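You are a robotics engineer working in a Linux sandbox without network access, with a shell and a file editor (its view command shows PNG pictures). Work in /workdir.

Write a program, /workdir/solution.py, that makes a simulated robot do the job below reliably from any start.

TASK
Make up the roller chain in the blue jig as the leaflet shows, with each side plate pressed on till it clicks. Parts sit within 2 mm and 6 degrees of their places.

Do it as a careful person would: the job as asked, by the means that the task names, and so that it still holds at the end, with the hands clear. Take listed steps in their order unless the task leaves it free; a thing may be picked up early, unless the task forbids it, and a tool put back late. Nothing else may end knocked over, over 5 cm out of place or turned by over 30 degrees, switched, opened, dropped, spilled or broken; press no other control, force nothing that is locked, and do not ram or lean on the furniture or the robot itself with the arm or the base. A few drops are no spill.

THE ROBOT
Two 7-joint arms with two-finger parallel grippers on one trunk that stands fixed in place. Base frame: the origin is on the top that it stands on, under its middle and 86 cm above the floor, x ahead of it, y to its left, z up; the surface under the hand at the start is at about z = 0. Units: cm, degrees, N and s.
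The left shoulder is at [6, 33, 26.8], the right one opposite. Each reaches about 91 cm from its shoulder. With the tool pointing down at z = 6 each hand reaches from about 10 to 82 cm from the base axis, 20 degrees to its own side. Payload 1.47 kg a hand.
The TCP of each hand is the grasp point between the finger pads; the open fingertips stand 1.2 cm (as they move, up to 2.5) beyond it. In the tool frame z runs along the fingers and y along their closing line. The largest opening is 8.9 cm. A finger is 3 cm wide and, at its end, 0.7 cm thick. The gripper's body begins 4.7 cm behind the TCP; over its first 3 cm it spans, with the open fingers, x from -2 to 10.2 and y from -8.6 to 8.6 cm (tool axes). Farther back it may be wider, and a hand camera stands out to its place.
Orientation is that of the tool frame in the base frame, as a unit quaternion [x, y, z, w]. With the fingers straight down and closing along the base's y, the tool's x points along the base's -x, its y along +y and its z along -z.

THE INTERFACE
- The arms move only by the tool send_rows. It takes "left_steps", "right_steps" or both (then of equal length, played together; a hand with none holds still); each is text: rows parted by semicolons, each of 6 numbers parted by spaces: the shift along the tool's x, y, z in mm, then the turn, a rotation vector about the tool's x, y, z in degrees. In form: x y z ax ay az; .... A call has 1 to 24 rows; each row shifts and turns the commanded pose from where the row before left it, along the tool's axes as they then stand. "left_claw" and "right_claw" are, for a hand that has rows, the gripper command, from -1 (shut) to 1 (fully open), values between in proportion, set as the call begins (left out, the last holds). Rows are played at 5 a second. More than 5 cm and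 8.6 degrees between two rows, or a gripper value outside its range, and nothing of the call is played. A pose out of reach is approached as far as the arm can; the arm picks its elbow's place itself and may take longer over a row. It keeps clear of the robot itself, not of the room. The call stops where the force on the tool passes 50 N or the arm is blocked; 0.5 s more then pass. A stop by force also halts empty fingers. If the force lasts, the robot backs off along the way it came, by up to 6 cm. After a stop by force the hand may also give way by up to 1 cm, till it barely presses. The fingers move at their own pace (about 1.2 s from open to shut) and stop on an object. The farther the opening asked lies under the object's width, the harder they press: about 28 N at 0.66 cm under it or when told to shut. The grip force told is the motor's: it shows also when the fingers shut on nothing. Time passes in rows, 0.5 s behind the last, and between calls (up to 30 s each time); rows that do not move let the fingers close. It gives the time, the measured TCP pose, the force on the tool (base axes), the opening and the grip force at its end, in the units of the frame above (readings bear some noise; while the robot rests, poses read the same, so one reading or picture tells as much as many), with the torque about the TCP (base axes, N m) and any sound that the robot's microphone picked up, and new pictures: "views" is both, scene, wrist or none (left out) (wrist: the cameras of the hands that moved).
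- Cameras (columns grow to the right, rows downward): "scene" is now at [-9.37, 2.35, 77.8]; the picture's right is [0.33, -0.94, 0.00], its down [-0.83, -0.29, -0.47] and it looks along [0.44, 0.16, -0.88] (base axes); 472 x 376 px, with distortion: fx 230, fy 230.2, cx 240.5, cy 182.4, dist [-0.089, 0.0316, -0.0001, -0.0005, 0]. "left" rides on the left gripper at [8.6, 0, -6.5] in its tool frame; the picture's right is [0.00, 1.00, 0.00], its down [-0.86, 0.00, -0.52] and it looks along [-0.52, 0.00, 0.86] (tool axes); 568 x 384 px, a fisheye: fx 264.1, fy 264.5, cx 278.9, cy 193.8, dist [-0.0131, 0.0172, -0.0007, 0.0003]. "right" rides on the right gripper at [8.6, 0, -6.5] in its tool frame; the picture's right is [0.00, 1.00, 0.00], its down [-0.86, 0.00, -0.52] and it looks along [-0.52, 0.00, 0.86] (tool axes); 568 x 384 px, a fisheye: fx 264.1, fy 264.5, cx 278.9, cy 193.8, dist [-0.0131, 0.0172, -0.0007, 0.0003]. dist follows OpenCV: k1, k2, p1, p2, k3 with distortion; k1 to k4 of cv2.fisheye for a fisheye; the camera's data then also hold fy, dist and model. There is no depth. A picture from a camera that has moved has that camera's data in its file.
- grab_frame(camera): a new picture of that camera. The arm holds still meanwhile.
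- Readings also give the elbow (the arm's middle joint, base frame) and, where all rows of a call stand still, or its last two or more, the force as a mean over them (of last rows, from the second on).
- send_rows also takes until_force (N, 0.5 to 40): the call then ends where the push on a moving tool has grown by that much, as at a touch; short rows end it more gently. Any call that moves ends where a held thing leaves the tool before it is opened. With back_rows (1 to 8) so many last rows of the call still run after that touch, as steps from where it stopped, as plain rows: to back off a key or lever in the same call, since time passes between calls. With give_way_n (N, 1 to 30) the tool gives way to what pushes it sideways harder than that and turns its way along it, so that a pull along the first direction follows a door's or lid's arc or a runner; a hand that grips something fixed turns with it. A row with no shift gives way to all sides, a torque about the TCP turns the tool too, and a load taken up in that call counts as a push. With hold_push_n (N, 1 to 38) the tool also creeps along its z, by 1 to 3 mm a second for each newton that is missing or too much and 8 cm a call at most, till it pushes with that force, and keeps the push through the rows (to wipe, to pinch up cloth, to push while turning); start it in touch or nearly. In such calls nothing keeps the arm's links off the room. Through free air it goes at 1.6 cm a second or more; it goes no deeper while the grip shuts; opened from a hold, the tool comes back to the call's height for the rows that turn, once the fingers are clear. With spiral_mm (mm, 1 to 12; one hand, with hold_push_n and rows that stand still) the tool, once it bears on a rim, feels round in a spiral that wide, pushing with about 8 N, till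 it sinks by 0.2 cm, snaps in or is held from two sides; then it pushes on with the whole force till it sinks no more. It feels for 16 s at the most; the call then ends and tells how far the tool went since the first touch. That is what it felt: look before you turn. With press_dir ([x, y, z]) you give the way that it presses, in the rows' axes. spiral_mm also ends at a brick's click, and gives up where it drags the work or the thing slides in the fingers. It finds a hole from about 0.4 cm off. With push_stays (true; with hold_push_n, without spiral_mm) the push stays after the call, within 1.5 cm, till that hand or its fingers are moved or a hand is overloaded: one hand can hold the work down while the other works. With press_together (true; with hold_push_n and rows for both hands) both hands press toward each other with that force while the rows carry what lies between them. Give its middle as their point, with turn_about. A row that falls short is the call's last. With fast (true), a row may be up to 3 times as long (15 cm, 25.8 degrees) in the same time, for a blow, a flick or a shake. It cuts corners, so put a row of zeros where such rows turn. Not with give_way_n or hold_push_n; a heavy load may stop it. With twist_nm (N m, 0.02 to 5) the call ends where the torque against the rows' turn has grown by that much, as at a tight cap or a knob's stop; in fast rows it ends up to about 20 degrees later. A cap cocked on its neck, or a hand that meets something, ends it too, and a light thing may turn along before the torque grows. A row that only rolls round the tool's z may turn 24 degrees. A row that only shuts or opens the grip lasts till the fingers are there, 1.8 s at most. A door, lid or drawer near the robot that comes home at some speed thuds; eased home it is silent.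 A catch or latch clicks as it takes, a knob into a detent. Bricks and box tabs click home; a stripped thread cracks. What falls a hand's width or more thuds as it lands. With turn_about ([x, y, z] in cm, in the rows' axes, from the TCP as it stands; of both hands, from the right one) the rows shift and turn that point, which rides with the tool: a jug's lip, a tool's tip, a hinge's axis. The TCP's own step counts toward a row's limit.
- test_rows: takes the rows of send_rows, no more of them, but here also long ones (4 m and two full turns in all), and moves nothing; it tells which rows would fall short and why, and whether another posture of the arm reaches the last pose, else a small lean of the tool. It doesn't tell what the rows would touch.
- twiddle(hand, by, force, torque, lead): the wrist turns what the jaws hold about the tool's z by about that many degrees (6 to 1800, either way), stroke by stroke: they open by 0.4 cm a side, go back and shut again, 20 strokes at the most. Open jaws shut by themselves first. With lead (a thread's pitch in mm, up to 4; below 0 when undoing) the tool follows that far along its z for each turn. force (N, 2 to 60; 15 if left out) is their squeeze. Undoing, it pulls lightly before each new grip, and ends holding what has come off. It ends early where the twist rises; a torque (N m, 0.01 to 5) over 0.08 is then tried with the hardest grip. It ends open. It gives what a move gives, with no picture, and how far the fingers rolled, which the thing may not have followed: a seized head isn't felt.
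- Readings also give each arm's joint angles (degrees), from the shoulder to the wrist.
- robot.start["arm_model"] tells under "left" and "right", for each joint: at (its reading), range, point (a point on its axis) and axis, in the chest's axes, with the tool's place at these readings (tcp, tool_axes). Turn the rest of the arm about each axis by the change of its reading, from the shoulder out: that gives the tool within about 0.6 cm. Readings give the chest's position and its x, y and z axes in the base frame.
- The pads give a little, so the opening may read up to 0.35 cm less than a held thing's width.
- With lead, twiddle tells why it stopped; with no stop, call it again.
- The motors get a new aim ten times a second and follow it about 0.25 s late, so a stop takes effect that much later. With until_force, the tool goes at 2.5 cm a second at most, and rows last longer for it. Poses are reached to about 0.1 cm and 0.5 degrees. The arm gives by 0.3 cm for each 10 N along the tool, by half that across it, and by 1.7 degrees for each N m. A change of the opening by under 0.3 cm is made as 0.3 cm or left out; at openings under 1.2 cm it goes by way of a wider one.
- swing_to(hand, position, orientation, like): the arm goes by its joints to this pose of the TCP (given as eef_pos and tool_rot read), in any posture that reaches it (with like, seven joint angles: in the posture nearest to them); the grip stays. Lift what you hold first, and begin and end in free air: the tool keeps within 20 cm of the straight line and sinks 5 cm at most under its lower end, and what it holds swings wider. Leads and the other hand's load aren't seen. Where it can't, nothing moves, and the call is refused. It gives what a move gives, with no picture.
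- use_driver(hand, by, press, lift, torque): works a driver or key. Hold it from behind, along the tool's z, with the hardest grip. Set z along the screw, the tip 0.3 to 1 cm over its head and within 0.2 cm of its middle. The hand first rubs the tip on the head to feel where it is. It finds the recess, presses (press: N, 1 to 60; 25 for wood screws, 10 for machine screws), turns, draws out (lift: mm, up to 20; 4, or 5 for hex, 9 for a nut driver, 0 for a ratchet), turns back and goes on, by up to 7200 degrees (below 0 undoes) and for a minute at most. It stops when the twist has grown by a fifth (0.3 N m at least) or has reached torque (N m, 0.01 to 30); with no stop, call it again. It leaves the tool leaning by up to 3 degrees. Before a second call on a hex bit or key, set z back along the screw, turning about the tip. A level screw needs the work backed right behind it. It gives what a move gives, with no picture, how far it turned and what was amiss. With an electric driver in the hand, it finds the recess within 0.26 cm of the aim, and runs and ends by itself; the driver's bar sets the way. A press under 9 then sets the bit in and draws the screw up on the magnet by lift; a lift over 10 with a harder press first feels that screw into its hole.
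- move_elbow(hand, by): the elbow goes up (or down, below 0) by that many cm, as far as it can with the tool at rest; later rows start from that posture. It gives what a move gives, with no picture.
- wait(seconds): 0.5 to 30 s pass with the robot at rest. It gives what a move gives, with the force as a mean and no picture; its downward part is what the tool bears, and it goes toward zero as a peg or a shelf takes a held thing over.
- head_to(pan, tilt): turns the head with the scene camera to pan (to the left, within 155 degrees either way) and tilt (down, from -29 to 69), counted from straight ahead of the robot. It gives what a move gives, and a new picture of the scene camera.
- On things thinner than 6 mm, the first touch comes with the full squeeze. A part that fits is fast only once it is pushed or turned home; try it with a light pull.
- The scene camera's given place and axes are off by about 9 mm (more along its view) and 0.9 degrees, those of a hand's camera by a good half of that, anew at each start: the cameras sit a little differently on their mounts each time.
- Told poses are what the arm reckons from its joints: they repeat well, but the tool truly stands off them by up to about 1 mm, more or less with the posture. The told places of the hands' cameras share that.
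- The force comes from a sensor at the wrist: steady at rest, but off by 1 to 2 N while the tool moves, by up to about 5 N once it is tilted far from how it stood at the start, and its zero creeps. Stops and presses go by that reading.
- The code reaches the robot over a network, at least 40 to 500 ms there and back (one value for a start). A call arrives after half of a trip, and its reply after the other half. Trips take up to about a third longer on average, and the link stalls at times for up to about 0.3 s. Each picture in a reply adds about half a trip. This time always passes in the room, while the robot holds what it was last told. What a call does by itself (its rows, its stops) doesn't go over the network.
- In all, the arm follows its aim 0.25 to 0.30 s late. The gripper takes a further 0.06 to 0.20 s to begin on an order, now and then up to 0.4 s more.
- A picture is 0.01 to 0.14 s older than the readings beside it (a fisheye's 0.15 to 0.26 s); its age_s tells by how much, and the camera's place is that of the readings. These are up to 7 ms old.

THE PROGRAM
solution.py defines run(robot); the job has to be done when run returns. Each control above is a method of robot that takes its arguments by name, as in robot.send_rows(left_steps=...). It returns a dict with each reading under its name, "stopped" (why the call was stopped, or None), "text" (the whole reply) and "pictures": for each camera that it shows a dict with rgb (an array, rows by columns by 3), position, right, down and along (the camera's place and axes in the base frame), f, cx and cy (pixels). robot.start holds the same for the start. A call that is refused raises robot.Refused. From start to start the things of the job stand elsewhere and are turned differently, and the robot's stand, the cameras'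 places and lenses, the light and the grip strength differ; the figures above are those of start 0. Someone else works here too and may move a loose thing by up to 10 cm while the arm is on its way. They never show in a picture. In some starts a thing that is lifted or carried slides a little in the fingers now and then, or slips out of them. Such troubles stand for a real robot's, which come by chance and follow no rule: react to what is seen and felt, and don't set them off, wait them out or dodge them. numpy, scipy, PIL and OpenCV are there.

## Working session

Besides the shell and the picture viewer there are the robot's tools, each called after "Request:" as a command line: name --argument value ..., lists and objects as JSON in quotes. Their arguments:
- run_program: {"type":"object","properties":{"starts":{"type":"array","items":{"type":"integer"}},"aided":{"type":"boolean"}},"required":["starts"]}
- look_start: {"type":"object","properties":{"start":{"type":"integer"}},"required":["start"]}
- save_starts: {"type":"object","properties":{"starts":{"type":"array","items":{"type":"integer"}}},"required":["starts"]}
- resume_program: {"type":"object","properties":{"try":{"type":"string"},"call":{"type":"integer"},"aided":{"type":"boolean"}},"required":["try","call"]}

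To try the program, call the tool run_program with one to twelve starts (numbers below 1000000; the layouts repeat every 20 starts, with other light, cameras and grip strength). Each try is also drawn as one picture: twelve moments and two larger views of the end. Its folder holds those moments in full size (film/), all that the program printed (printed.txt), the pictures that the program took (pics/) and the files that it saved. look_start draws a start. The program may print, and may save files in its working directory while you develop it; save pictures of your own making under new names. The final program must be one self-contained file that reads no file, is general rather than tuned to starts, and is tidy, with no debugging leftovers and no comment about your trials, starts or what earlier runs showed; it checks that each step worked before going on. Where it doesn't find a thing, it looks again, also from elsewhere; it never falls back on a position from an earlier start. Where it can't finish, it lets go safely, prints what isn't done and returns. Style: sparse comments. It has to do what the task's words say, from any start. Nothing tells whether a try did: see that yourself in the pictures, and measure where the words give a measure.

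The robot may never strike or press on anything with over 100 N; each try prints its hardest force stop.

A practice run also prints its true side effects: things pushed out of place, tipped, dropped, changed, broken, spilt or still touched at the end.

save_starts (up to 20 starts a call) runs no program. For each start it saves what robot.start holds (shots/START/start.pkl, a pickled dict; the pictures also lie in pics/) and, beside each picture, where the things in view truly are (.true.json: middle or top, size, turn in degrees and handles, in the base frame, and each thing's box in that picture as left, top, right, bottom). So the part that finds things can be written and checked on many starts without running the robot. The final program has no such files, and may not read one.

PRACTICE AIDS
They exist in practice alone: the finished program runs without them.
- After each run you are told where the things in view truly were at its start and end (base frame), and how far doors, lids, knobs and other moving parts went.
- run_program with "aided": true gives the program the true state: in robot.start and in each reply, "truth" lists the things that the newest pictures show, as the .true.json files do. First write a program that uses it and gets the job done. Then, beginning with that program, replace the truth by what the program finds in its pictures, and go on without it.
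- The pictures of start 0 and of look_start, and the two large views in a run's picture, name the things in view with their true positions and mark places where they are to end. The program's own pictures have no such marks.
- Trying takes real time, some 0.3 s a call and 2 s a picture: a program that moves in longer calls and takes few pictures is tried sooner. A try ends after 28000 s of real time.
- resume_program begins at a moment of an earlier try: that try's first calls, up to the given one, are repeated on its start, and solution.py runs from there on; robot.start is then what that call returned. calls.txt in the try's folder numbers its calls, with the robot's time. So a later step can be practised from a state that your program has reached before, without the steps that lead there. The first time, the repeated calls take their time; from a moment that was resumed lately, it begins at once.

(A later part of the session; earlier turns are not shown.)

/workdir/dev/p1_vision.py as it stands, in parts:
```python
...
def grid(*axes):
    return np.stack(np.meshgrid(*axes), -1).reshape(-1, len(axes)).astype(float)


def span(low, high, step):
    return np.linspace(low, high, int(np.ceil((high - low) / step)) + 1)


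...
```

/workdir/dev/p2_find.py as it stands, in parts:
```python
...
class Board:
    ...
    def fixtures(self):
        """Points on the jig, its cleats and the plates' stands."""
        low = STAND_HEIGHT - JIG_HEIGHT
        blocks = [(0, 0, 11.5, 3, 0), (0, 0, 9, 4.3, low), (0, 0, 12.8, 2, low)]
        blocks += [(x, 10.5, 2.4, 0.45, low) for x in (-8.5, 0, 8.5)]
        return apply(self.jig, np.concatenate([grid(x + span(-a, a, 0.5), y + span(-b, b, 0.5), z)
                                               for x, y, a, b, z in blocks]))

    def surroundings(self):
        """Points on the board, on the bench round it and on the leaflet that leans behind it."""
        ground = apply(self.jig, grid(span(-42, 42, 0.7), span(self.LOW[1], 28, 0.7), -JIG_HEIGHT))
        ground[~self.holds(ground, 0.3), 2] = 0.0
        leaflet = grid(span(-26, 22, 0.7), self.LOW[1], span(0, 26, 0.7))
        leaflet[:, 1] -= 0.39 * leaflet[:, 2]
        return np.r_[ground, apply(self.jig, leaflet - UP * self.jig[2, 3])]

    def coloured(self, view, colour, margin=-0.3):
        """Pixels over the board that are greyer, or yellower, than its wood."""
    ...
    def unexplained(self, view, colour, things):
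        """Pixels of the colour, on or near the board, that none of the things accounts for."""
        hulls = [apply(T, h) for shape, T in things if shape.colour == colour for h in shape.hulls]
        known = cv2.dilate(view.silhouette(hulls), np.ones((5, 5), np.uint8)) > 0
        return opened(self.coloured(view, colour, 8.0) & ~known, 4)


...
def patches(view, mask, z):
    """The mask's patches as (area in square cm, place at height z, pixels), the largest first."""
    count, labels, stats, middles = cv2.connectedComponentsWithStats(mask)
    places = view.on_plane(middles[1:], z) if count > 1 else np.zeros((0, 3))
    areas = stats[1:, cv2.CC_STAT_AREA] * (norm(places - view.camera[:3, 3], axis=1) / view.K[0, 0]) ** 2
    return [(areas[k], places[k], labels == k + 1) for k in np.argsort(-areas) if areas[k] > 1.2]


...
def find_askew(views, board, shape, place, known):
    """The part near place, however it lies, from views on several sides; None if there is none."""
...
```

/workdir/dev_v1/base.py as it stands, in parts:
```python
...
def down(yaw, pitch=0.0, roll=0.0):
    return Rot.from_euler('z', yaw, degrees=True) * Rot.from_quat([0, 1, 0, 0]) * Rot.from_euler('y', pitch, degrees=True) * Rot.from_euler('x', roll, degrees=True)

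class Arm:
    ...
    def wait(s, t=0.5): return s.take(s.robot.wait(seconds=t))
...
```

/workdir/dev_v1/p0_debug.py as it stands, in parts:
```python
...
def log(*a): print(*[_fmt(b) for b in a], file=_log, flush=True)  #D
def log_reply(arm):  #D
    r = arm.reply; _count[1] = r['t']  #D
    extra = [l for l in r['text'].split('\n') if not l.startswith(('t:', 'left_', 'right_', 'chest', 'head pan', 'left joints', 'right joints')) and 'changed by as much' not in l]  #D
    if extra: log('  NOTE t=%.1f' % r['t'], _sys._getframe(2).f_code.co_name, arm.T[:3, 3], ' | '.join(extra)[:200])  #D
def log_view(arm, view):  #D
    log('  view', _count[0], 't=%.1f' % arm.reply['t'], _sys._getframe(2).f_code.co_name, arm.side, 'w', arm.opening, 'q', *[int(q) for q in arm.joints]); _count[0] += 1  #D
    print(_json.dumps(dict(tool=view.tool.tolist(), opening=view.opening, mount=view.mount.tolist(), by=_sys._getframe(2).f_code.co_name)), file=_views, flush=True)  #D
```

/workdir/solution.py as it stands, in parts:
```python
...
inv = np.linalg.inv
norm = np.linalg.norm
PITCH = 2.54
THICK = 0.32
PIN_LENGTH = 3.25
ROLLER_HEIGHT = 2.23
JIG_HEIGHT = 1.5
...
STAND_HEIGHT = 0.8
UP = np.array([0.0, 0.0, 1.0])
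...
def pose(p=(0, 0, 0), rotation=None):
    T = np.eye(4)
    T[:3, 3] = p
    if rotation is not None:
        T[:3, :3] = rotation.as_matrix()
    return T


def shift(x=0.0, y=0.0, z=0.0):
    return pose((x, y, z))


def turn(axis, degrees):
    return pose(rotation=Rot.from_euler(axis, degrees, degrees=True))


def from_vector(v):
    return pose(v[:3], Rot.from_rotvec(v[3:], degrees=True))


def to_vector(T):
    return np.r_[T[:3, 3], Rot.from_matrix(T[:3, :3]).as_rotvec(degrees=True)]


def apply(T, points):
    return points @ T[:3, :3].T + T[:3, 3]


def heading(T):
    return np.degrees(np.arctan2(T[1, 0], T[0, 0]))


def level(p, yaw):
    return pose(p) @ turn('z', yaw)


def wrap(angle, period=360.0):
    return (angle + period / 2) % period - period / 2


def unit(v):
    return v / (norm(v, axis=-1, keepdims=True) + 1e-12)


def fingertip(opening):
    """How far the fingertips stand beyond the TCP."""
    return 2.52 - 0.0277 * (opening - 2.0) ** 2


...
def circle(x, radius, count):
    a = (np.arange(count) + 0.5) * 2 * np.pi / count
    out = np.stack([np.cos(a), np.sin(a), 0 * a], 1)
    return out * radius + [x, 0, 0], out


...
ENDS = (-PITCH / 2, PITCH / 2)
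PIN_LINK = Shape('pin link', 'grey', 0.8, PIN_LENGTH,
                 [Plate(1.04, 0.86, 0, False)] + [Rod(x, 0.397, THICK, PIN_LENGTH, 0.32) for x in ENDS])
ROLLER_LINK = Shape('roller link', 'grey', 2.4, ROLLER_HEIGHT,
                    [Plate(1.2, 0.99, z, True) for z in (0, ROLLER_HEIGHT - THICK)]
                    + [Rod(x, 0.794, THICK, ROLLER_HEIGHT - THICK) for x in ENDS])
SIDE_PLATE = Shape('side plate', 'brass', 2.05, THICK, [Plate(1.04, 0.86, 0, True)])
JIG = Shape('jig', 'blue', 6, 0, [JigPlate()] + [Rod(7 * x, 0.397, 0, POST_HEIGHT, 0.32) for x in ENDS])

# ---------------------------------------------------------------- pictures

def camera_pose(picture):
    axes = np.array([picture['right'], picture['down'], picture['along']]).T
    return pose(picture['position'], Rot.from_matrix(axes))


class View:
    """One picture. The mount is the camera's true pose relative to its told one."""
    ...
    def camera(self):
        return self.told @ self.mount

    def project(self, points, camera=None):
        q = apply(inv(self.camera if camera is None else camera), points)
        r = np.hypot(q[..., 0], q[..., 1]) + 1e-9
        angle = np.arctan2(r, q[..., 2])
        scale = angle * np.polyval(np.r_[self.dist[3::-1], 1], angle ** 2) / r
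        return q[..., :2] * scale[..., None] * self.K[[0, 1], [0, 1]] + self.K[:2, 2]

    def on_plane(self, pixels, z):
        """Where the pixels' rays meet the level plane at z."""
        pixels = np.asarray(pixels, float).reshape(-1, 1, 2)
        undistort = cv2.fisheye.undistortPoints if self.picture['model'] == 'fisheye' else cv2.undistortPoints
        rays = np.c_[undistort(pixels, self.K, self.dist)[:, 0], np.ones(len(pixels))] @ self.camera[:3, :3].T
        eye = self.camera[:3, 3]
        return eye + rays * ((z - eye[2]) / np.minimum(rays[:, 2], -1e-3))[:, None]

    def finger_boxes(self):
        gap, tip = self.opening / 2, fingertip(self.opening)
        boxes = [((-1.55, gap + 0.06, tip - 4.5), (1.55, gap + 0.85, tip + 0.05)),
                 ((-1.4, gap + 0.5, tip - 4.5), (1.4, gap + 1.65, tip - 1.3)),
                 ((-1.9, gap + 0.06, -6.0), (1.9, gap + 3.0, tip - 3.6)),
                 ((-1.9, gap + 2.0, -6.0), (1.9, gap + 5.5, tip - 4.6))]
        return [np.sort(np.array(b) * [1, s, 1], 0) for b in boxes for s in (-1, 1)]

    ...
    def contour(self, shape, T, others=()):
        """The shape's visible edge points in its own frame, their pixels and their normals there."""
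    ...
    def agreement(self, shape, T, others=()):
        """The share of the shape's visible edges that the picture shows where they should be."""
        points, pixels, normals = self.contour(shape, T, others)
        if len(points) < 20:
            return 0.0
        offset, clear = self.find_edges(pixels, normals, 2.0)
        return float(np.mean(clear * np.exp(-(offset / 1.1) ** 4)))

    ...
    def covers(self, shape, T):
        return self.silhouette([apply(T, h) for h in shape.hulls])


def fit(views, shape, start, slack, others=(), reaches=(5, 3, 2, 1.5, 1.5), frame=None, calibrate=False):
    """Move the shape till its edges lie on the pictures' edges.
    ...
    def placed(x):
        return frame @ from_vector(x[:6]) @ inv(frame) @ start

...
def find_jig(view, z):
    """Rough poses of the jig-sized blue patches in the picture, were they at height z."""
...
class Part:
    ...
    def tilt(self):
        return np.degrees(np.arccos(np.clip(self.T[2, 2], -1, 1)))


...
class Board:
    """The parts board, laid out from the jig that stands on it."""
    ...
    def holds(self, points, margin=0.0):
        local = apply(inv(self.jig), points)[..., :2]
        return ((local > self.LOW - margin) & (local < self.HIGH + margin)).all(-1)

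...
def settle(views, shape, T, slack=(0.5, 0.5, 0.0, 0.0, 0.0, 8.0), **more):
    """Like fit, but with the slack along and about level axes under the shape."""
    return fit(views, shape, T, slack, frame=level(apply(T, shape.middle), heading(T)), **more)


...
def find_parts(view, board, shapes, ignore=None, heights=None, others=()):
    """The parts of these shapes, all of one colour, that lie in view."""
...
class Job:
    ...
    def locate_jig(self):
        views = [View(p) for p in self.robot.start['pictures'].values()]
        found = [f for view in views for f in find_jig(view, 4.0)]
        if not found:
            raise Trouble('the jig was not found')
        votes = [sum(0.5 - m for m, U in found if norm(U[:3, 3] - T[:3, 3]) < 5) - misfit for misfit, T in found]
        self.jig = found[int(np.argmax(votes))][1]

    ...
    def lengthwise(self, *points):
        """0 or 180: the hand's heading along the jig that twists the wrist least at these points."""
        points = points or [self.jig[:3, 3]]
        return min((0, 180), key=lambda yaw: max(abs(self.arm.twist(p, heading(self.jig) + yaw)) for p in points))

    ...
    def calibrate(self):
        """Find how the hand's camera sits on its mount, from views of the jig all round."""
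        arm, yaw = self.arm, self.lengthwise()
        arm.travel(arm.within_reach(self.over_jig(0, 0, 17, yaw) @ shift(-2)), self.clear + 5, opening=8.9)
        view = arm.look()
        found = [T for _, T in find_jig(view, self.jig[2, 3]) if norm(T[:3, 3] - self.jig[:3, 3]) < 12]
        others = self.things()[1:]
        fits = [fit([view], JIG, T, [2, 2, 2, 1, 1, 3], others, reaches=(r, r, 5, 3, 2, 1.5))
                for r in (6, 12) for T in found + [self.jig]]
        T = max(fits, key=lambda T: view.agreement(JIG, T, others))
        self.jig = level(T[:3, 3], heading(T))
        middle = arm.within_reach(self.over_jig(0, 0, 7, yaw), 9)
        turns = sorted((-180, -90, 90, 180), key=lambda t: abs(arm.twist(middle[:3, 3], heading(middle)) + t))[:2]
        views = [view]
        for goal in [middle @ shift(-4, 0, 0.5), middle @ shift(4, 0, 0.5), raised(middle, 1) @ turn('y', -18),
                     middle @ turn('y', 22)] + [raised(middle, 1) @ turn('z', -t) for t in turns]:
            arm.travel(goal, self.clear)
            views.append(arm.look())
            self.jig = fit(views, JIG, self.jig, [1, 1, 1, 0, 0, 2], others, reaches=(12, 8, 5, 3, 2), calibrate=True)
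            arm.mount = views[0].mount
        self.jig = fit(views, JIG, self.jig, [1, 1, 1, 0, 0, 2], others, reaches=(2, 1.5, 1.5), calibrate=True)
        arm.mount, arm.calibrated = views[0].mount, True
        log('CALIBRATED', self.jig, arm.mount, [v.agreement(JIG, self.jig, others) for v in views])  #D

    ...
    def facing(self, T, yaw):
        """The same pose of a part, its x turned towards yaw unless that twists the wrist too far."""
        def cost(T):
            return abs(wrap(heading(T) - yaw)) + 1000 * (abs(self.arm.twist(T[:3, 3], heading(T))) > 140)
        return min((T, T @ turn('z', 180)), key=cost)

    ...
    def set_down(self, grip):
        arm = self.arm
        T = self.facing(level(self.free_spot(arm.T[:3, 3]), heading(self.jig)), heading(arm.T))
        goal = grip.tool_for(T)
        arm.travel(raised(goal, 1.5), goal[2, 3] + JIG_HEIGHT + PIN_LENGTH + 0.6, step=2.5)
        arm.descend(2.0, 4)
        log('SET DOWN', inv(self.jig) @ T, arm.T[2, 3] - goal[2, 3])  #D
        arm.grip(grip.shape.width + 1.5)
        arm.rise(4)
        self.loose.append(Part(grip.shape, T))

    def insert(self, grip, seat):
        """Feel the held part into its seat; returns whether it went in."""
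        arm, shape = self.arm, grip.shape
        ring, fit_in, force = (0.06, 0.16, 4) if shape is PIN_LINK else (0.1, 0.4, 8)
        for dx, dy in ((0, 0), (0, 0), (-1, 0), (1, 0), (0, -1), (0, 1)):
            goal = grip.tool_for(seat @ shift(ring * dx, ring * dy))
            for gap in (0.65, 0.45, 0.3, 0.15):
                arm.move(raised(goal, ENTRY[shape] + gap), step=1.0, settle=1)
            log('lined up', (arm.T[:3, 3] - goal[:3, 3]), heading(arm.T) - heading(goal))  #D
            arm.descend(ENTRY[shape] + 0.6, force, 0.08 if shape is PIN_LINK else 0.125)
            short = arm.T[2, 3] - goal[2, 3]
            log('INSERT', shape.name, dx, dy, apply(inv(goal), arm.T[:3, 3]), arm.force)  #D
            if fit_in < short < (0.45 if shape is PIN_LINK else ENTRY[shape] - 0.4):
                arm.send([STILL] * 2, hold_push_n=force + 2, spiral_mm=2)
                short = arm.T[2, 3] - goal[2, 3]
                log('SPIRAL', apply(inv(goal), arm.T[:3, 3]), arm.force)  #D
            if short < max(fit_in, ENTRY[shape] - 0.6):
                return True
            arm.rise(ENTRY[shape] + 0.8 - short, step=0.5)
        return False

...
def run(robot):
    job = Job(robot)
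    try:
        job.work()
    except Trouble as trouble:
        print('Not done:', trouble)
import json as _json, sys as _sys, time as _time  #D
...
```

```bash
cd /workdir && cat > dev/p3_arm.py <<'E'


# ---------------------------------------------------------------- arms

class Trouble(Exception):
    pass


class Dropped(Trouble):
    pass


FINGERS_DOWN = turn('x', 180)
STILL = np.zeros(6)
WIDE = 8.9
HAND_BOXES = np.array([((-2, 0, -7.7), (10.2, 8.6, -4.7)), ((-4.5, 0, -19), (11, 8.6, -7.7)),
                       ((-9, 0, -32), (9, 12, -19))])


def raised(T, height):
    return shift(z=height) @ T


def tool_at(p, yaw):
    """Fingers down, the camera's side towards yaw."""
    return level(p, yaw) @ FINGERS_DOWN


def clearance(tool, opening, width, points):
    """How far the hand keeps from the points as it closes from opening to width; below 0 it hits them."""
    boxes = np.r_[finger_boxes(opening), HAND_BOXES]
    boxes[0, 0, 1], boxes[0, 1, 2] = width / 2 - 0.1, fingertip(width) - 0.15
    local = apply(inv(tool), points)
    local[:, 1] = abs(local[:, 1])
    local = local[local[:, 1] < 13]
    return min(np.maximum(low - local, local - high).max(1).min(initial=1.0) for low, high in boxes)


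class Arm:
    def __init__(self, robot, side):
        self.robot, self.side = robot, side
        self.mount = np.eye(4)
        self.calibrated = False
        self.load = None
        self.clicks = 0
        self.read(robot.start, fresh=True)
        self.camera = inv(self.T) @ camera_pose(robot.start['pictures'][side])
        self.shoulder = np.array(robot.start['arm_model'][side]['point'][0])

    def read(self, reply, fresh=False):
        self.reply = reply
        self.T = pose(reply[self.side + '_eef_pos'], Rot.from_quat(reply[self.side + '_tool_rot']))
        self.opening = reply[self.side + '_grip_width']
        self.force = np.array(reply[self.side + '_contact_force'])
        self.joints = reply[self.side + '_joint angles']
        self.clicks += any(word in str(reply.get('heard')) for word in ('snap', 'click'))
        if fresh:
            self.aim, self.readings = self.T, 1

    def check_load(self):
        if self.load and (self.opening < 0.15 or 'left the tool' in str(self.reply.get('stopped'))):
            self.load = None
            raise Dropped('a part slipped out of the fingers')

    def azimuth(self, p):
        return np.degrees(np.arctan2(p[1] - self.shoulder[1], p[0] - self.shoulder[0]))

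    def twist(self, p, yaw):
        """About how far the last joint stands from its middle with the hand at p, heading yaw."""
        return wrap(yaw - self.azimuth(p))

    def margin(self, p):
        """How far p lies inside the ring that the hand reaches with its fingers down."""
        radius = norm((p - self.shoulder)[..., :2], axis=-1)
        return np.minimum(radius - 17.0, 72.0 - radius)

    def within_reach(self, T, margin=7.0):
        out = (T[:3, 3] - self.shoulder) * [1, 1, 0]
        return pose(unit(out) * np.clip(norm(out), 17.0 + margin, 72.0 - margin) - out) @ T

    def steps(self, rows):
        return {self.side + '_steps': '; '.join(' '.join('%.3f' % v for v in np.r_[r[:3] * 10, r[3:]]) for r in rows)}

    def send(self, rows, opening=None, **options):
        """Play the rows; returns why they were stopped, if they were."""
        if opening is not None:
            options[self.side + '_claw'] = float(np.clip(2 * opening / WIDE - 1, -1, 1))
        before, stopped = self.aim, None
        while rows and not stopped:
            self.read(self.robot.send_rows(**self.steps(rows[:24]), **options))
            log_reply(self)  #D
            for row in rows[:24]:
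                self.aim = self.aim @ from_vector(row)
            rows, stopped = rows[24:], self.reply['stopped']
        # The joints stick a little, so the commanded pose is reckoned from several readings.
        off = to_vector(inv(self.aim) @ self.T)
        astray = norm(off[:3]) > 0.2 or norm(off[3:]) > 1
        if stopped or norm(self.force) < 3 or norm(off[:3]) > 0.2 + 0.04 * norm(self.force):
            fresh = stopped or astray or norm((self.aim - before)[:3, 3]) > 6
            self.readings = 1 if fresh else min(self.readings + 1, 4)
            self.aim = self.aim @ from_vector(off / self.readings)
        self.check_load()
        return stopped

    def rows_through(self, goals, step, swing=8):
        rows, here = [], self.aim
        for goal in goals:
            travel, spin = goal[:3, 3] - here[:3, 3], to_vector(inv(here) @ goal)[3:]
            count = int(max(1, np.ceil(norm(travel) / step), np.ceil(norm(spin) / swing)))
            last = here
            for share in np.arange(1, count + 1) / count:
                T = pose(travel * share) @ here @ from_vector(np.r_[0, 0, 0, spin * share])
                rows.append(to_vector(inv(last) @ T))
                last = T
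            here = goal
        return rows

    def move(self, *goals, step=3.5, pause=0, **options):
        """Go through the poses in straight lines; returns whether the last was reached."""
        stopped = self.send(self.rows_through(goals, step) + [STILL] * pause, **options)
        off = to_vector(inv(goals[-1]) @ self.T)
        return not stopped and norm(off[:3]) < 0.5 and norm(off[3:]) < 2

    def route(self, goal, clear):
        """Up to the height clear, across, and down to the goal, never twisting past the wrist's stop."""
        height = max(clear, min(self.T[2, 3], goal[2, 3]))
        start, end = (raised(T, max(0.0, height - T[2, 3])) for T in (self.aim, goal))
        way = [start] if height > self.aim[2, 3] + 0.05 else []
        twists = [self.twist(T[:3, 3], heading(T)) for T in (start, end)]
        if norm((end - start)[:2, 3]) > 10 or abs(twists[1] - twists[0]) > 90:
            middle = self.within_reach(pose((start + end)[:3, 3] / 2), min(7.0, self.margin(end[:3, 3]) + 3))[:3, 3]
            way.append(tool_at(middle, self.azimuth(middle) + np.mean(twists)))
        if height > goal[2, 3] + 0.05:
            way.append(end)
        return way + [goal]

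    def reaches(self, goal, clear):
        rows = self.rows_through(self.route(goal, clear), step=20, swing=40)
        return 'every row is in reach' in self.robot.test_rows(**self.steps(rows))['text']

    def travel(self, goal, clear, **options):
        if self.T[2, 3] > clear - 0.5 and abs(self.joints[2]) > 30 and self.margin(self.T[:3, 3]) > 3:
            self.read(self.robot.move_elbow(hand=self.side, by=25), fresh=True)
        return self.move(*self.route(goal, clear), **options)

    def turn_shoulder(self, angle):
        """With the hand at rest, bring the first joint to this angle by turning the third against it."""
        like = list(self.joints)
        like[0], like[2] = angle, like[2] + like[0] - angle
        self.read(self.robot.swing_to(hand=self.side, position=self.reply[self.side + '_eef_pos'],
                                      orientation=self.reply[self.side + '_tool_rot'], like=like), fresh=True)
        log('SHOULDER', like, self.joints)  #D

    def descend(self, depth, force, step=0.125):
        """Feel straight down; returns whether something was touched."""
        count = int(np.clip(np.ceil(depth / step), 1, 24))
        row = np.r_[self.T[:3, :3].T @ (-UP * depth / count), 0, 0, 0]
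        return bool(self.send([row] * count, until_force=force))

    def rise(self, height, step=1.5):
        self.move(raised(self.aim, height), step=step)

    def shut(self):
        self.send([STILL], opening=0)

    def open(self, opening):
        self.load = None
        self.send([STILL], opening=opening)

    def look(self):
        self.read(self.robot.wait(seconds=0.5))
        self.check_load()
        picture = self.robot.grab_frame(camera=self.side)['pictures'][self.side]
        view = View(picture, self.mount, camera_pose(picture) @ inv(self.camera), self.opening)
        log_view(self, view)  #D
        return view


class Load:
    """A part in the fingers: its pose in the tool's frame and, given a view, how it looked when taken."""

    def __init__(self, shape, tool, T, view=None):
        self.shape, self.held = shape, inv(tool) @ T
        if view is not None:
            self.agreement, self.seen = view.agreement(shape, T), self.measure(view)

    def measure(self, view):
        T = view.tool @ self.held
        return inv(T) @ settle([view], self.shape, T, (0.3, 0.03, 0.3, 0, 5, 0.3), reaches=(4, 3, 2, 1.5))

    def slid(self, view):
        T = view.tool @ self.held
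        points, _, normals = view.contour(self.shape, T)
        now, then = (view.project(apply(T @ offset, points)) for offset in (self.measure(view), self.seen))
        pixels = np.sqrt(np.mean(((now - then) * normals).sum(1) ** 2))
        log('held', self.shape.name[0], self.agreement, view.agreement(self.shape, T), 'px', pixels)  #D
        return pixels > 0.6 or view.agreement(self.shape, T) < 0.7 * self.agreement

    def tool_for(self, T):
        """The upright tool pose that puts the part at T."""
        yaw = heading(T @ inv(self.held))
        return tool_at(T[:3, 3] - apply(tool_at((0, 0, 0), yaw), self.held[:3, 3]), yaw)

    def tilt_at(self, pitch):
        angle = tilt(FINGERS_DOWN @ turn('y', pitch) @ self.held)
        return angle if self.shape is PIN_LINK else min(angle, 180 - angle)

    def righting_pitch(self):
        """How far to pitch the hand so that the part, let go, comes to stand upright."""
        return min(range(-15, 56, 5), key=lambda pitch: max(self.tilt_at(pitch), 20) + 0.1 * abs(pitch))


def best_pinch(arm, part, obstacles):
    """How best to take a part however it lies: the tool's pose, the opening and the width gripped."""
    body = apply(part.T, part.shape.points)
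    obstacles = obstacles[norm(obstacles - part.middle, axis=1) < 20]
    options = []
    for yaw, pitch in grid(heading(part.T) + np.arange(4) * 90, (0, -12, -24) if tilt(part.T) > 40 else 0):
        if abs(arm.twist(part.middle, yaw)) > 145:
            continue
        frame = tool_at(part.middle, yaw) @ turn('y', pitch)
        load = Load(part.shape, frame, part.T)
        askew = max(load.tilt_at(load.righting_pitch()), 25)
        x, y, z = local = apply(inv(frame), body).T
        for along, tip in grid((0, -0.6, 0.6, -1.2, 1.2), z.max() - np.array([-0.2, 0.06, 0.3, 0.6, 1, 1.5, 2])):
            padded = (abs(x - along) < 1.4) & (z < tip - 0.03)
            if padded.sum() < 8:
                continue
            low, high = y[padded].min(), y[padded].max()
            ends = np.array([local[:, padded & (abs(y - side) < 0.08)].mean(1) for side in (low, high)])
            bite = min((tip - ends[:, 2]).min(), (1.5 - abs(ends[:, 0] - along)).min(), 0.6)
            skew = np.degrees(np.arctan2(norm((ends[1] - ends[0])[::2]), high - low))
            lever = abs(ends[:, 0].mean())
            opening = 2 * abs(y[z < tip + 0.1] - (low + high) / 2).max() + 1.0
            tool = frame @ shift(along, (low + high) / 2, tip - fingertip(high - low))
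            room = min(clearance(tool, opening, high - low, obstacles), 0.25)
            merit = (10 * room + 3 * bite - 10 * max(0.2 - bite, 0) - 0.05 * max(skew, 10) - 0.03 * askew
                     - 0.1 * (abs(along) + lever) + 0.002 * pitch)
            options.append((merit, tool, opening, high - low))
            _notes[id(tool)] = dict(yaw=yaw, pitch=pitch, along=along, room=room, bite=bite, skew=skew, askew=askew, w=high - low)  #D
    log('pinch', *['%s %.2f' % kv for kv in _notes[id(max(options, key=lambda o: o[0])[1])].items()])  #D
    return max(options, key=lambda option: option[0])[1:]
E
cat > dev/p4_job.py <<'E'


# ---------------------------------------------------------------- the job

STEPS = ([(PIN_LINK, k * PITCH) for k in (-2, 0, 2)] + [(ROLLER_LINK, k * PITCH) for k in (-3, -1, 1, 3)]
         + [(SIDE_PLATE, k * PITCH) for k in (-2, 0, 2)])
PIN_TOP = PIN_LENGTH - THICK
SEAT = {PIN_LINK: -THICK, ROLLER_LINK: 0.0, SIDE_PLATE: ROLLER_HEIGHT}
ENTRY = {PIN_LINK: THICK, ROLLER_LINK: PIN_TOP, SIDE_PLATE: PIN_TOP - ROLLER_HEIGHT}
FINGERTIPS_AT = {PIN_LINK: 0.8, ROLLER_LINK: 0.12, SIDE_PLATE: -0.2}
CARRY = PIN_TOP + 2.3
NUDGES = [((0, 0), (0, 0), (-1, 0)), ((0, 0), (1, 0), (0, -1), (0, 1))]
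LOOKOUTS = [(0, 2, 13), (5, 7, 15), (-5, -2, 12)]


class Job:
    def __init__(self, robot):
        self.robot = robot
        self.arms = self.left, self.right = Arm(robot, 'left'), Arm(robot, 'right')
        self.arm = None
        self.jig = pose(UP * 5)
        self.loose = []
        self.placed = {}
        self.clicked = {}
        self.clicks_before = 0
        self.unsure = True
        self.fruitless = 0

    @property
    def board(self):
        return Board(self.jig)

    @property
    def clear(self):
        """The TCP height at which empty fingers pass over everything that stands on the board."""
        return self.jig[2, 3] + PIN_TOP + 3.5

    def open_steps(self, shape=None):
        return [step for step in STEPS if step not in self.placed and shape in (None, step[0])]

    def things(self, but=None):
        return [(JIG, self.jig)] + [(step[0], self.jig @ T) for step, T in self.placed.items() if step != but]

    def known(self):
        return self.things() + [(part.shape, part.T) for part in self.loose]

    def clutter(self):
        return np.concatenate([self.board.fixtures()] + [apply(T, shape.points) for shape, T in self.known()])

    def obstacles(self):
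        return np.r_[self.clutter(), self.board.surroundings()]

    def slot(self, shape, x):
        return self.jig @ shift(x, 0, SEAT[shape])

    def over_jig(self, x, y, z, yaw):
        return tool_at(apply(self.jig, np.array([x, y, z])), heading(self.jig) + yaw)

    def lengthwise(self, *points):
        """0 or 180: the hand's heading along the jig that twists the wrist least at these points."""
        points = points or [self.jig[:3, 3]]
        return min((0, 180), key=lambda yaw: max(abs(self.arm.twist(p, heading(self.jig) + yaw)) for p in points))

    def facing(self, T, yaw):
        """The same pose of a part, its x turned towards yaw unless that twists the wrist too far."""
        def cost(T):
            return abs(wrap(heading(T) - yaw)) + 1000 * (abs(self.arm.twist(T[:3, 3], heading(T))) > 140)
        return min((T, T @ turn('z', 180)), key=cost)

    def ease(self, arm, *points):
        """How well this arm suits a move between the points; above all it has to reach the first."""
        margins = [min(arm.margin(p), 3.0) for p in points]
        return min(margins) + 100 * min(margins[0] - 0.7, 0) + 0.3 * (arm is self.arm) + 0.001 * arm.margin(points[0])

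    # ------------------------------------------------------------ getting ready

    def park(self, arm):
        spot = arm.shoulder * [1, 1, 0] + [24, 22 if arm is self.left else 0, 26]
        yaw = heading(arm.T) if abs(arm.twist(spot, heading(arm.T))) < 120 else arm.azimuth(spot)
        arm.travel(tool_at(spot, yaw), self.clear + 5)
        if arm is self.left:
            # Its shoulder housing juts out to one side and would be in the right hand's way.
            arm.turn_shoulder(15.0)

    def use(self, arm):
        if arm is not self.arm:
            self.park(self.left if arm is self.right else self.right)
            self.arm = arm
        if not (arm.calibrated or self.calibrate(0) or self.calibrate(3)):
            raise Trouble('the jig could not be measured')

    def lookouts(self):
        yield [View(picture) for picture in self.robot.start['pictures'].values()]
        for arm in self.arms:
            self.park(arm)
        for pan in (0, 40, -40):
            yield [View(self.robot.head_to(pan=pan, tilt=55)['pictures']['scene'])]
        for arm in self.arms:
            for y in (-18, 10):
                arm.travel(tool_at(arm.shoulder * [1, 1, 0] + [26, y, 26], 0), 26)
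                yield [arm.look()]

    def locate_jig(self):
        for views in self.lookouts():
            found = [f for view in views for f in find_jig(view, 4.0)]
            if not found:
                continue
            votes = [sum(0.5 - m for m, U in found if norm((U - T)[:3, 3]) < 5) - misfit for misfit, T in found]
            self.jig = found[int(np.argmax(votes))][1]
            try:
                return self.use(min(self.arms, key=lambda arm: norm((self.jig[:3, 3] - arm.shoulder)[:2])))
            except Trouble:
                self.arm = None
        raise Trouble('the jig was not found')

    def calibrate(self, back):
        """Find how the hand's camera sits on its mount, from views of the jig all round."""
        arm, yaw, others = self.arm, self.lengthwise(), self.things()[1:]
        arm.mount = np.eye(4)
        arm.travel(arm.within_reach(self.over_jig(0, 0, 17, yaw) @ shift(-2 - back)), self.clear + 5, opening=WIDE)
        views = [arm.look()]
        found = [T for _, T in find_jig(views[0], self.jig[2, 3]) if norm((T - self.jig)[:3, 3]) < 12]
        fits = [fit(views, JIG, T, [2, 2, 2, 1, 1, 3], others, reaches=(r, r, 5, 3, 2, 1.5))
                for r in (6, 12) for T in found + [self.jig]]
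        jig = max(fits, key=lambda T: views[0].agreement(JIG, T, others))
        if views[0].agreement(JIG, jig, others) < 0.55:
            return False
        jig = level(jig[:3, 3], heading(jig))
        middle = arm.within_reach(tool_at(jig[:3, 3] + 8 * UP, heading(jig) + yaw), 9)
        twist = arm.twist(middle[:3, 3], heading(middle))
        near, far = sorted((-180, -90, 90, 180), key=lambda angle: abs(twist + angle))[:2]
        moves = [shift(-4, 0, 1.5), shift(4, 0, 1.5), turn('y', -18), turn('y', 22)]
        moves += [turn('z', -angle) for angle in (np.sign(near) * 15, np.sign(near) * 45, near, far)]
        for move in moves:
            arm.travel(middle @ move, self.clear)
            views.append(arm.look())
            jig = fit(views, JIG, jig, [1, 1, 1, 0, 0, 2], others, reaches=(12, 8, 5, 3, 2), calibrate=True)
            arm.mount = views[0].mount
        jig = fit(views, JIG, jig, [1, 1, 1, 0, 0, 2], others, reaches=(2, 1.5, 1.5), calibrate=True)
        log('CALIBRATED', jig, views[0].mount, [v.agreement(JIG, jig, others) for v in views])  #D
        arm.mount, arm.calibrated = views[0].mount, min(v.agreement(JIG, jig, others) for v in views) > 0.55
        if arm.calibrated:
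            self.jig = jig
        return arm.calibrated

    # ------------------------------------------------------------ keeping track of the parts

    def survey(self):
        """Note the parts that stand ready on the board; returns the pictures."""
        arm, yaw = self.arm, self.lengthwise()
        ahead, y, z = LOOKOUTS[self.fruitless % len(LOOKOUTS)]
        self.loose, views = [], []
        for x in sorted((-21, 0, 21), key=lambda x: x * np.sign(self.jig[1, 3] - arm.T[1, 3])):
            arm.travel(arm.within_reach(self.over_jig(x + ahead, y, z, yaw)), self.clear + 3, opening=WIDE)
            views.append(arm.look())
            for shapes in ([PIN_LINK, ROLLER_LINK], [SIDE_PLATE]):
                for part in find_parts(views[-1], self.board, shapes):
                    same = [p for p in self.loose if norm((p.middle - part.middle)[:2]) < 2]
                    if all(p.score < part.score for p in same):
                        self.loose = [p for p in self.loose if p not in same] + [part]
        log('SURVEY', *['%s(%.1f %.1f %d %.2f)' % (p.shape.name[0], *apply(inv(self.jig), p.middle)[:2], heading(p.T), p.score) for p in self.loose])  #D
        return views

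    def strays(self, views, shape):
        """Where something of the shape's colour is not accounted for, the likeliest places first."""
        board, found = self.board, []
        for view in views:
            for area, place, _ in patches(view, board.unexplained(view, shape.colour, self.known()), board.z + 1):
                z = board.z + 2.5 if board.over_jig(place) else board.z + 1 if board.holds(place) else 1.0
                place = view.on_plane(view.project(place), z)[0]
                found.append((min(area, 8, 200 / area) * (1 if board.holds(place) else 0.1), place))
        places = []
        while found:
            votes = [sum(w for w, q in found if norm((q - p)[:2]) < 2.5) + weight for weight, p in found]
            places.append(found[int(np.argmax(votes))][1])
            found = [f for f in found if norm((f[1] - places[-1])[:2]) > 3]
        log('strays', *[apply(inv(self.jig), p) for p in places[:5]])  #D
        return places

    def gather(self, shape):
        """Look the board over, and fetch back a part of this shape that is not standing ready."""
        views = self.survey()
        if sum(part.shape is shape for part in self.loose) < len(self.open_steps(shape)):
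            if any(self.rescue(shape, place) for place in self.strays(views, shape)[:3]):
                return
            self.fruitless += 1
            if self.fruitless % len(LOOKOUTS):
                return
        self.unsure = False
        for kind, x in list(self.placed):
            pinned = any(SEAT[other] > SEAT[kind] and abs(at - x) < 1.5 * PITCH for other, at in self.placed)
            if not (pinned or kind is SIDE_PLATE or self.in_seat(kind, x)):
                log('STRUCK OFF', kind.name, x)  #D
                del self.placed[kind, x]
                self.unsure = True

    def in_seat(self, shape, x):
        seat = self.facing(self.jig @ self.placed[shape, x], heading(self.arm.T))
        others = self.things(but=(shape, x))
        above = tool_at([*seat[:2, 3], self.clear], heading(seat)) @ shift(-3)
        self.arm.travel(self.arm.within_reach(above, 0.5), self.clear, opening=6)
        view = self.arm.look()
        T = fit([view], shape, seat, [0.1, 0.1, 0.1, 0, 0, 2], others, reaches=(4, 2, 1.5))
        log('placed', shape.name[0], inv(seat) @ T, view.agreement(shape, T, others))  #D
        return view.agreement(shape, T, others) > 0.5 and norm((T - seat)[:3, 3]) < 0.3

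    def views_round(self, place):
        arm, obstacles = self.arm, self.obstacles()
        spot = arm.within_reach(pose([*place[:2], self.clear + 2.5]), 3)[:3, 3]
        tools = [tool_at(spot, arm.azimuth(spot) + twist) for twist in range(-120, 121, 30)]
        tools = [T for T in tools if clearance(T, WIDE, WIDE, obstacles) > 0.5]
        if arm.twist(arm.T[:3, 3], heading(arm.T)) > 0:
            tools.reverse()
        views = []
        for T in [tools[k] for k in (0, len(tools) // 2, -1) if tools]:
            arm.travel(T, T[2, 3], opening=WIDE)
            views.append(arm.look())
        return views

    def rescue(self, shape, place):
        """Move a part that cannot be taken as it lies onto the bare board; returns whether there was one."""
        self.unsure = True
        self.use(max(self.arms, key=lambda arm: self.ease(arm, place)))
        arm, views = self.arm, self.views_round(place)
        part = views and find_askew(views, self.board, shape, place, self.known())
        if not part:
            return False
        for _, x in self.open_steps(shape):
            off = inv(self.slot(shape, x)) @ part.T
            if norm(off[:3, 3]) < 0.25 and tilt(off) < 3 and abs(wrap(heading(off), 180)) < 5:
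                log('ADOPTED', x)  #D
                self.placed[shape, x] = shift(x, 0, SEAT[shape])
                return True
        tool, opening, width = best_pinch(arm, part, self.obstacles())
        if arm.travel(tool @ shift(z=-5), self.clear + 2.5, opening=opening):
            if arm.move(tool, step=0.3, until_force=5) or norm((arm.T - tool)[:3, 3]) < 0.4:
                arm.shut()
                log('pinched', arm.opening, arm.T[:3, 3] - tool[:3, 3])  #D
                if arm.opening > max(0.2, width - 2.5):
                    arm.load = Load(shape, tool, part.T)
                    arm.rise(1.0, step=0.4)
                    self.set_down()
                    return True
                arm.open(opening)
            arm.move(tool @ shift(z=-5), step=1.5)
        return True

    def free_places(self, load, hand):
        """Poses that put hand's origin on the bare board, the roomiest and handiest first."""
        local = grid(span(-26, 26, 2), span(-8, 12, 2), -JIG_HEIGHT)
        spots = apply(self.jig, local)
        room = np.minimum(cKDTree(self.clutter()[:, :2]).query(spots[:, :2])[0], 3.6)
        home = max(self.arms, key=lambda arm: arm.margin(self.jig[:3, 3]))
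        reach = np.minimum(np.minimum(self.arm.margin(spots), home.margin(spots) + 1), 5)
        cost = 0.01 * norm(spots - self.arm.T[:3, 3], axis=1) - 3 * room - 0.5 * reach
        if load.tilt_at(0) > 40:
            # Near an end of the board and leaning outwards, there is room to try again.
            up = (FINGERS_DOWN @ load.held)[:3, 2]
            yaws = 180 * (local[:, 0] < 0) - np.degrees(np.arctan2(up[1], up[0]))
            cost += 0.03 * abs(local[:, 1] - 2) - 0.08 * abs(local[:, 0])
        else:
            yaws = np.full(len(spots), -heading(hand @ load.held))
        options = [(c + extra, level(spot, heading(self.jig) + yaw + more)) for c, spot, yaw in zip(cost, spots, yaws)
                   for more, extra in ((0, 0), (180, 1.0 * (load.tilt_at(0) > 40)), (90, 2), (-90, 2))]
        return [T for _, T in sorted(options, key=lambda option: option[0] + 0.001 * abs(
            wrap(heading(option[1]) - heading(self.arm.T))))]

    def set_down(self):
        """Put the held part on the bare board, as nearly upright as the hand can."""
        arm, load, obstacles = self.arm, self.arm.load, self.obstacles()
        hand = FINGERS_DOWN @ turn('y', load.righting_pitch())
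        lowest = apply(hand, np.r_[apply(load.held, load.shape.points), grid((-1.5, 1.5), 0, fingertip(arm.opening))])
        middle = apply(hand @ load.held, load.shape.middle)
        hand = shift(-middle[0], -middle[1], -lowest[:, 2].min()) @ hand
        clear, opening = self.jig[2, 3] + CARRY + hand[2, 3], min(arm.opening + 1.5, WIDE)
        for T in self.free_places(load, hand)[:200]:
            goal = T @ hand
            if (abs(arm.twist(goal[:3, 3], heading(goal))) < 135
                    and clearance(raised(goal, 0.4), opening, arm.opening, obstacles) > 0.3
                    and arm.reaches(goal, clear) and arm.travel(raised(goal, 2.2), clear, step=2.5)):
                arm.descend(2.6, 3)
                log('SET DOWN', inv(self.jig) @ T, 'pitch', load.righting_pitch(), 'short', arm.T[2, 3] - goal[2, 3])  #D
                arm.open(opening)
                arm.move(arm.aim @ shift(z=-4), step=1.5)
                self.loose.append(Part(load.shape, level(T[:3, 3], heading(goal @ load.held))))
                return
        raise Trouble('there is no room to set a %s down' % load.shape.name)

    # ------------------------------------------------------------ making up the chain

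    def grasp(self, part):
        tips = max(part.T[2, 3] + FINGERTIPS_AT[part.shape], min(part.T[2, 3], self.board.z) + 0.06)
        return tool_at([*part.T[:2, 3], tips + fingertip(part.shape.width)], heading(part.T))

    def locate(self, part, top):
        """Fix the part's pose from the view above it and a nearer one; returns whether it stands level."""
        shape, arm = part.shape, self.arm
        arm.move(raised(self.grasp(part), 4.4), raised(self.grasp(part), 3.4), step=2.5)
        views, ray, fits = [top, arm.look()], part.middle - top.camera[:3, 3], []
        for rise in (0, STAND_HEIGHT) if shape is SIDE_PLATE else (0,):
            T = pose(ray * (self.board.z + rise - part.T[2, 3]) / ray[2]) @ part.T
            fits.append(settle(views, shape, T, (0.3, 0.3, 0.15, 0, 0, 3), reaches=(3, 2, 1.5, 1.5)))
        part.T = max(fits, key=lambda T: sum(view.agreement(shape, T) for view in views))
        lean = tilt(settle(views, shape, part.T, (0.3, 0.3, 0.15, 5, 5, 3), reaches=(2, 1.5, 1.5)))
        log('part', shape.name[0], inv(self.jig) @ part.T, [v.agreement(shape, part.T) for v in views], 'lean', lean)  #D
        return min(view.agreement(shape, part.T) for view in views) > 0.55 and lean < 6

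    def grab(self, part, opening):
        arm, shape, goal = self.arm, part.shape, self.grasp(part)
        if arm.move(raised(goal, 0.8), step=0.4, until_force=5):
            if arm.move(goal, step=0.2, until_force=5) or norm((arm.T - goal)[:3, 3]) < 0.15:
                arm.shut()
                if abs(arm.opening - shape.width) < 0.25:
                    view = arm.look()
                    centred = level([*view.tool[:2, 3], 0], heading(view.tool))
                    along = apply(inv(centred), part.T[:3, 3])
                    T = settle([view], shape, centred @ shift(along[0], 0, along[2]), (0.05, 0.1, 0, 0, 0, 0.4),
                               reaches=(4, 2, 1.5, 1.5))
                    arm.load = Load(shape, view.tool, T, view)
                    return True
                arm.open(opening)
        log('GRAB FAILED', arm.T[:3, 3] - goal[:3, 3], arm.opening)  #D
        arm.rise(4)
        return False

    def pick(self, shape, x):
        """Take the handiest part of this shape; returns whether it is now in the fingers."""
        slot = self.slot(shape, x)[:3, 3]
        arm, part = max(((arm, part) for arm in self.arms for part in self.loose if part.shape is shape),
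                        key=lambda c: self.ease(c[0], c[1].middle, slot) - 0.002 * norm(c[1].middle - slot))
        self.use(arm)
        self.loose.remove(part)
        part.T = self.facing(part.T, heading(self.jig) + self.lengthwise(slot, part.middle))
        above, obstacles = raised(self.grasp(part), 5.0) @ shift(-5), self.obstacles()
        openings = [o for o in shape.width + np.array([1.5, 0.9])
                    if clearance(raised(self.grasp(part), 0.1), o, shape.width, obstacles) > 0.1]
        if openings:
            arm.travel(above, self.clear, opening=openings[0])
            top = arm.look()
            near = np.zeros(top.blueness.shape, np.uint8)
            cv2.circle(near, tuple(int(v) for v in top.project(part.middle)), 90, 1, -1)
            seen = [p for p in find_parts(top, self.board, [shape], near > 0) if norm(p.middle - part.middle) < 2]
            if seen:
                part = Part(shape, self.facing(seen[0].T, heading(arm.T)))
                if self.locate(part, top) and self.grab(part, openings[0]):
                    return True
            elif self.board.coloured(top, shape.colour)[top.covers(shape, part.T) > 0].mean() < 0.3:
                log('gone')  #D
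                self.unsure = True
                return False
        log('AWKWARD', openings)  #D
        self.rescue(shape, part.middle)
        return False

    def aim(self, shape, x, views):
        """Where the part is to sit, from the jig and the pins as pictured; None if they are not as expected."""
        others = self.things()[1:]
        jig = fit(views, JIG, self.jig, [0.3, 0.3, 0.3, 0.2, 0.2, 0.5], others, reaches=(7, 4, 2, 1.5, 1.5))
        log('jig', inv(self.jig) @ jig, [v.agreement(JIG, jig, others) for v in views])  #D
        if max(view.agreement(JIG, jig, others) for view in views) < 0.35:
            return None
        self.jig, tips = jig, []
        for end in ENDS:
            tip = np.array([x + end, 0, 0])
            for step in self.placed:
                if step[0] is PIN_LINK and shape is not PIN_LINK and abs(step[1] - tip[0]) < PITCH:
                    T = fit(views[:1], PIN_LINK, jig @ self.placed[step], [0.04, 0.04, 0, 0, 0, 1],
                            self.things(step), reaches=(3, 2, 1.5))
                    log('pin', views[0].agreement(PIN_LINK, T, self.things(step)))  #D
                    tip = apply(inv(jig) @ T, np.array([tip[0] - step[1], 0, 0]))
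            tips.append(tip * [1, 1, 0])
        run = tips[1] - tips[0]
        return jig @ level((tips[0] + tips[1]) / 2 + SEAT[shape] * UP, np.degrees(np.arctan2(run[1], run[0])))

    def insert(self, seat, nudges):
        """Feel the held part into its seat; returns whether it went in."""
        arm, load = self.arm, self.arm.load
        entry = ENTRY[load.shape]
        nudge, home, force = (0.06, 0.16, 4) if load.shape is PIN_LINK else (0.1, 0.4, 8)
        for dx, dy in nudges:
            goal = load.tool_for(seat @ shift(nudge * dx - 0.03, nudge * dy))
            if not all(arm.move(raised(goal, entry + gap), step=1.0, pause=1) for gap in (0.65, 0.45, 0.3, 0.15)):
                return False
            arm.descend(entry + 0.45, force, step=0.08)
            short = arm.T[2, 3] - goal[2, 3]
            log('INSERT', load.shape.name[0], dx, dy, apply(inv(goal), arm.T[:3, 3]), arm.force)  #D
            if home < short < (0.45 if load.shape is PIN_LINK else entry - 0.4):
                arm.send([STILL] * 2, hold_push_n=force + 2, spiral_mm=2)
                short = arm.T[2, 3] - goal[2, 3]
                log('SPIRAL', apply(inv(goal), arm.T[:3, 3]), arm.force)  #D
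            # A link that is well onto its pins is let go: drawn back, it could take a pin link along.
            if short < max(home, entry - 0.6):
                return True
            arm.rise(entry + 0.8 - short, step=0.5)
        return False

    def place(self, shape, x):
        arm, load = self.arm, self.arm.load
        self.clicks_before = self.left.clicks + self.right.clicks
        arm.rise(1.0, step=0.5)
        for nudges in NUDGES if arm.margin(self.slot(shape, x)[:3, 3]) > 0.3 else ():
            high = raised(load.tool_for(self.facing(self.slot(shape, x), heading(arm.T))), CARRY - SEAT[shape])
            arm.travel(high @ shift(-5), high[2, 3], step=2.5)
            views = [arm.look()]
            if load.slid(views[0]):
                log('SLID')  #D
                break
            arm.move(high, raised(high, -1.4), step=2.5)
            views.append(arm.look())
            seat = None if load.slid(views[1]) else self.aim(shape, x, views)
            if seat is None:
                log('SLID or no aim')  #D
                break
            if self.insert(self.facing(seat, heading(arm.T)), nudges):
                arm.open(shape.width + 1.2)
                arm.rise(self.clear - arm.T[2, 3])
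                self.placed[shape, x] = inv(self.jig) @ seat
                if not self.in_seat(shape, x):
                    log('NOT SEATED')  #D
                    del self.placed[shape, x]
                    self.unsure = True
                return
        else:
            log('MISSED')  #D
            self.unsure = True
        self.set_down()

    def press(self, x):
        """Press a side plate home with the shut fingertips, between its two pins; returns whether it clicked."""
        top = apply(self.jig @ self.placed[SIDE_PLATE, x], UP * (THICK + fingertip(0)))
        self.use(max(self.arms, key=lambda arm: min(arm.margin(top), 0.3) + 0.1 * (arm is self.arm)))
        arm = self.arm
        yaw = min((heading(self.jig) + t for t in (-90, 90)), key=lambda yaw: abs(arm.twist(top, yaw)))
        for across in (0, -0.3, 0.3):
            goal = tool_at(top, yaw) @ shift(across)
            arm.travel(raised(goal, 1.5), self.clear, opening=0)
            if all(arm.move(raised(goal, gap), step=1.0) for gap in (1.0, 0.8, 0.6)):
                arm.descend(1.0, 4)
                log('touch', arm.T[:3, 3] - goal[:3, 3])  #D
                for _ in range(20):
                    arm.send([np.r_[arm.T[:3, :3].T @ np.r_[arm.force[:2] * 0.012, -0.12], 0, 0, 0]])
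                    clicked = self.left.clicks + self.right.clicks > self.clicks_before
                    if arm.force[2] > (12 if clicked else 43):
                        break
                log('PRESS', arm.T[:3, 3] - goal[:3, 3], arm.force, clicked)  #D
                arm.move(raised(goal, 0.3), step=0.4)
            arm.move(raised(goal, 3), step=1.5)
            if self.left.clicks + self.right.clicks > self.clicks_before:
                return True
        return False

    def advance(self):
        """Do the next thing that the job needs."""
        for shape, x in self.placed:
            if shape is SIDE_PLATE and x not in self.clicked:
                self.clicked[x] = self.press(x)
                return
        shape, x = self.open_steps()[0]
        if self.unsure or not any(part.shape is shape for part in self.loose):
            self.gather(shape)
        elif self.pick(shape, x):
            sabotage(self, shape, x)  #D
            self.place(shape, x)

    def work(self):
        self.locate_jig()
        most, idle = 0, 0
        while self.open_steps() or len(self.clicked) < 3:
            try:
                self.advance()
            except Dropped:
                log('DROPPED')  #D
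                self.unsure = True
            most, idle = (len(self.placed), 0) if len(self.placed) > most else (most, idle + 1)
            if idle > 16:
                raise Trouble('no %s could be brought to its place' % self.open_steps()[0][0].name)

    def withdraw(self):
        arm = self.arm
        if arm is None:
            return
        try:
            if arm.load:
                self.set_down()
        except (Trouble, self.robot.Refused):
            if arm.load:
                arm.descend(arm.T[2, 3] - self.board.z, 3)
                arm.open(arm.opening + 1.5)
        arm.rise(max(0.0, self.clear - arm.T[2, 3]))
        arm.move(raised(arm.aim, max(0.0, self.clear + 8 - arm.T[2, 3])), opening=WIDE)
        arm.look()  #D

    def undone(self):
        missing = ['%s at %+.1f cm along the jig is not in place' % (shape.name, x) for shape, x in self.open_steps()]
        return missing + ['side plate at %+.1f cm did not click' % x for shape, x in self.placed
                          if shape is SIDE_PLATE and not self.clicked.get(x)]


def run(robot):
    job = Job(robot)
    try:
        job.work()
    except (Trouble, robot.Refused) as trouble:
        print('Stopped:', trouble)
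    job.withdraw()
    for line in job.undone():
        print('Not done:', line)
E
python3 - <<'E'
s=open('/workdir/dev/p0_debug.py').read()
s+='''_notes = {}  #D
SABOTAGE = False  #D
_rng = []  #D
def sabotage(job, shape, x):  #D
    if not SABOTAGE: return  #D
    if not _rng: _rng.extend([np.random.default_rng(int(job.robot.start['pictures']['left']['rgb'].sum())), set()])  #D
    rng, done = _rng; arm = job.arm; k = STEPS.index((shape, x))  #D
    if k in done or k not in SABOTAGE: return  #D
    done.add(k); kind = rng.choice(KINDS[shape.name[0]]); load = arm.load  #D
    here = apply(inv(job.jig), arm.T[:3, 3]); pitch = roll = 0; yaw = rng.uniform(-25, 25); h = 3.8  #D
    if kind == 'stand': p = here[:2] + [rng.uniform(-1.5, 1.5), rng.choice([-1, 1]) * rng.uniform(.6, 1.4)]; h = 2  #D
    if kind == 'jig': p = [x + rng.uniform(-3, 3), rng.uniform(-2, 2)]  #D
    if kind == 'edge': p = [x + rng.uniform(-3, 3), rng.choice([-1, 1]) * rng.uniform(2.7, 4.8)]  #D
    if kind == 'topple': p = [np.sign(here[0]) * 15.5, rng.uniform(-4, 8)]; roll = rng.choice([-1, 1]) * 55; h = 7  #D
    if kind == 'other':  #D
        o = [q for q in job.loose if q.shape is not SIDE_PLATE] or job.loose or [Part(shape, job.jig)]; p = apply(inv(job.jig), o[rng.integers(len(o))].middle)[:2] + rng.uniform(-1.8, 1.8, 2)  #D
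    T = job.facing(job.jig @ level([*p, h], yaw), heading(arm.T)); arm.rise(1.0)  #D
    goal = load.tool_for(T); arm.travel(goal, job.jig[2, 3] + 7.5)  #D
    if roll: arm.move(goal @ turn('x', roll))  #D
    arm.open(WIDE); log('SABOTAGE', shape.name, kind, p, yaw); arm.move(raised(goal, 3))  #D
    raise Dropped('test')  #D
KINDS = dict(p=['jig', 'edge', 'topple', 'other'], r=['jig', 'jig', 'edge', 'topple', 'other'], s=['stand', 'stand', 'jig', 'edge'])  #D
'''
open('/workdir/dev/p0_debug.py','w').write(s)
E
cat > dev/build.sh <<'E'
cd /workdir
if [ "$1" = final ]; then cat dev/p[1-9]_*.py | grep -v '#D$' > solution.py; else cat dev/p[1-9]_*.py dev/p0_debug.py > solution.py; fi
if [ "$1" = sab ]; then echo "SABOTAGE = $2  #D" >> solution.py; fi
python3 -m py_compile solution.py && wc -l solution.py
E
sh dev/build.sh sab "(1,4,8)"; python3 -m pyflakes solution.py 2>&1 | head
```

```text
1388 solution.py
python3.13: No module named pyflakes
```

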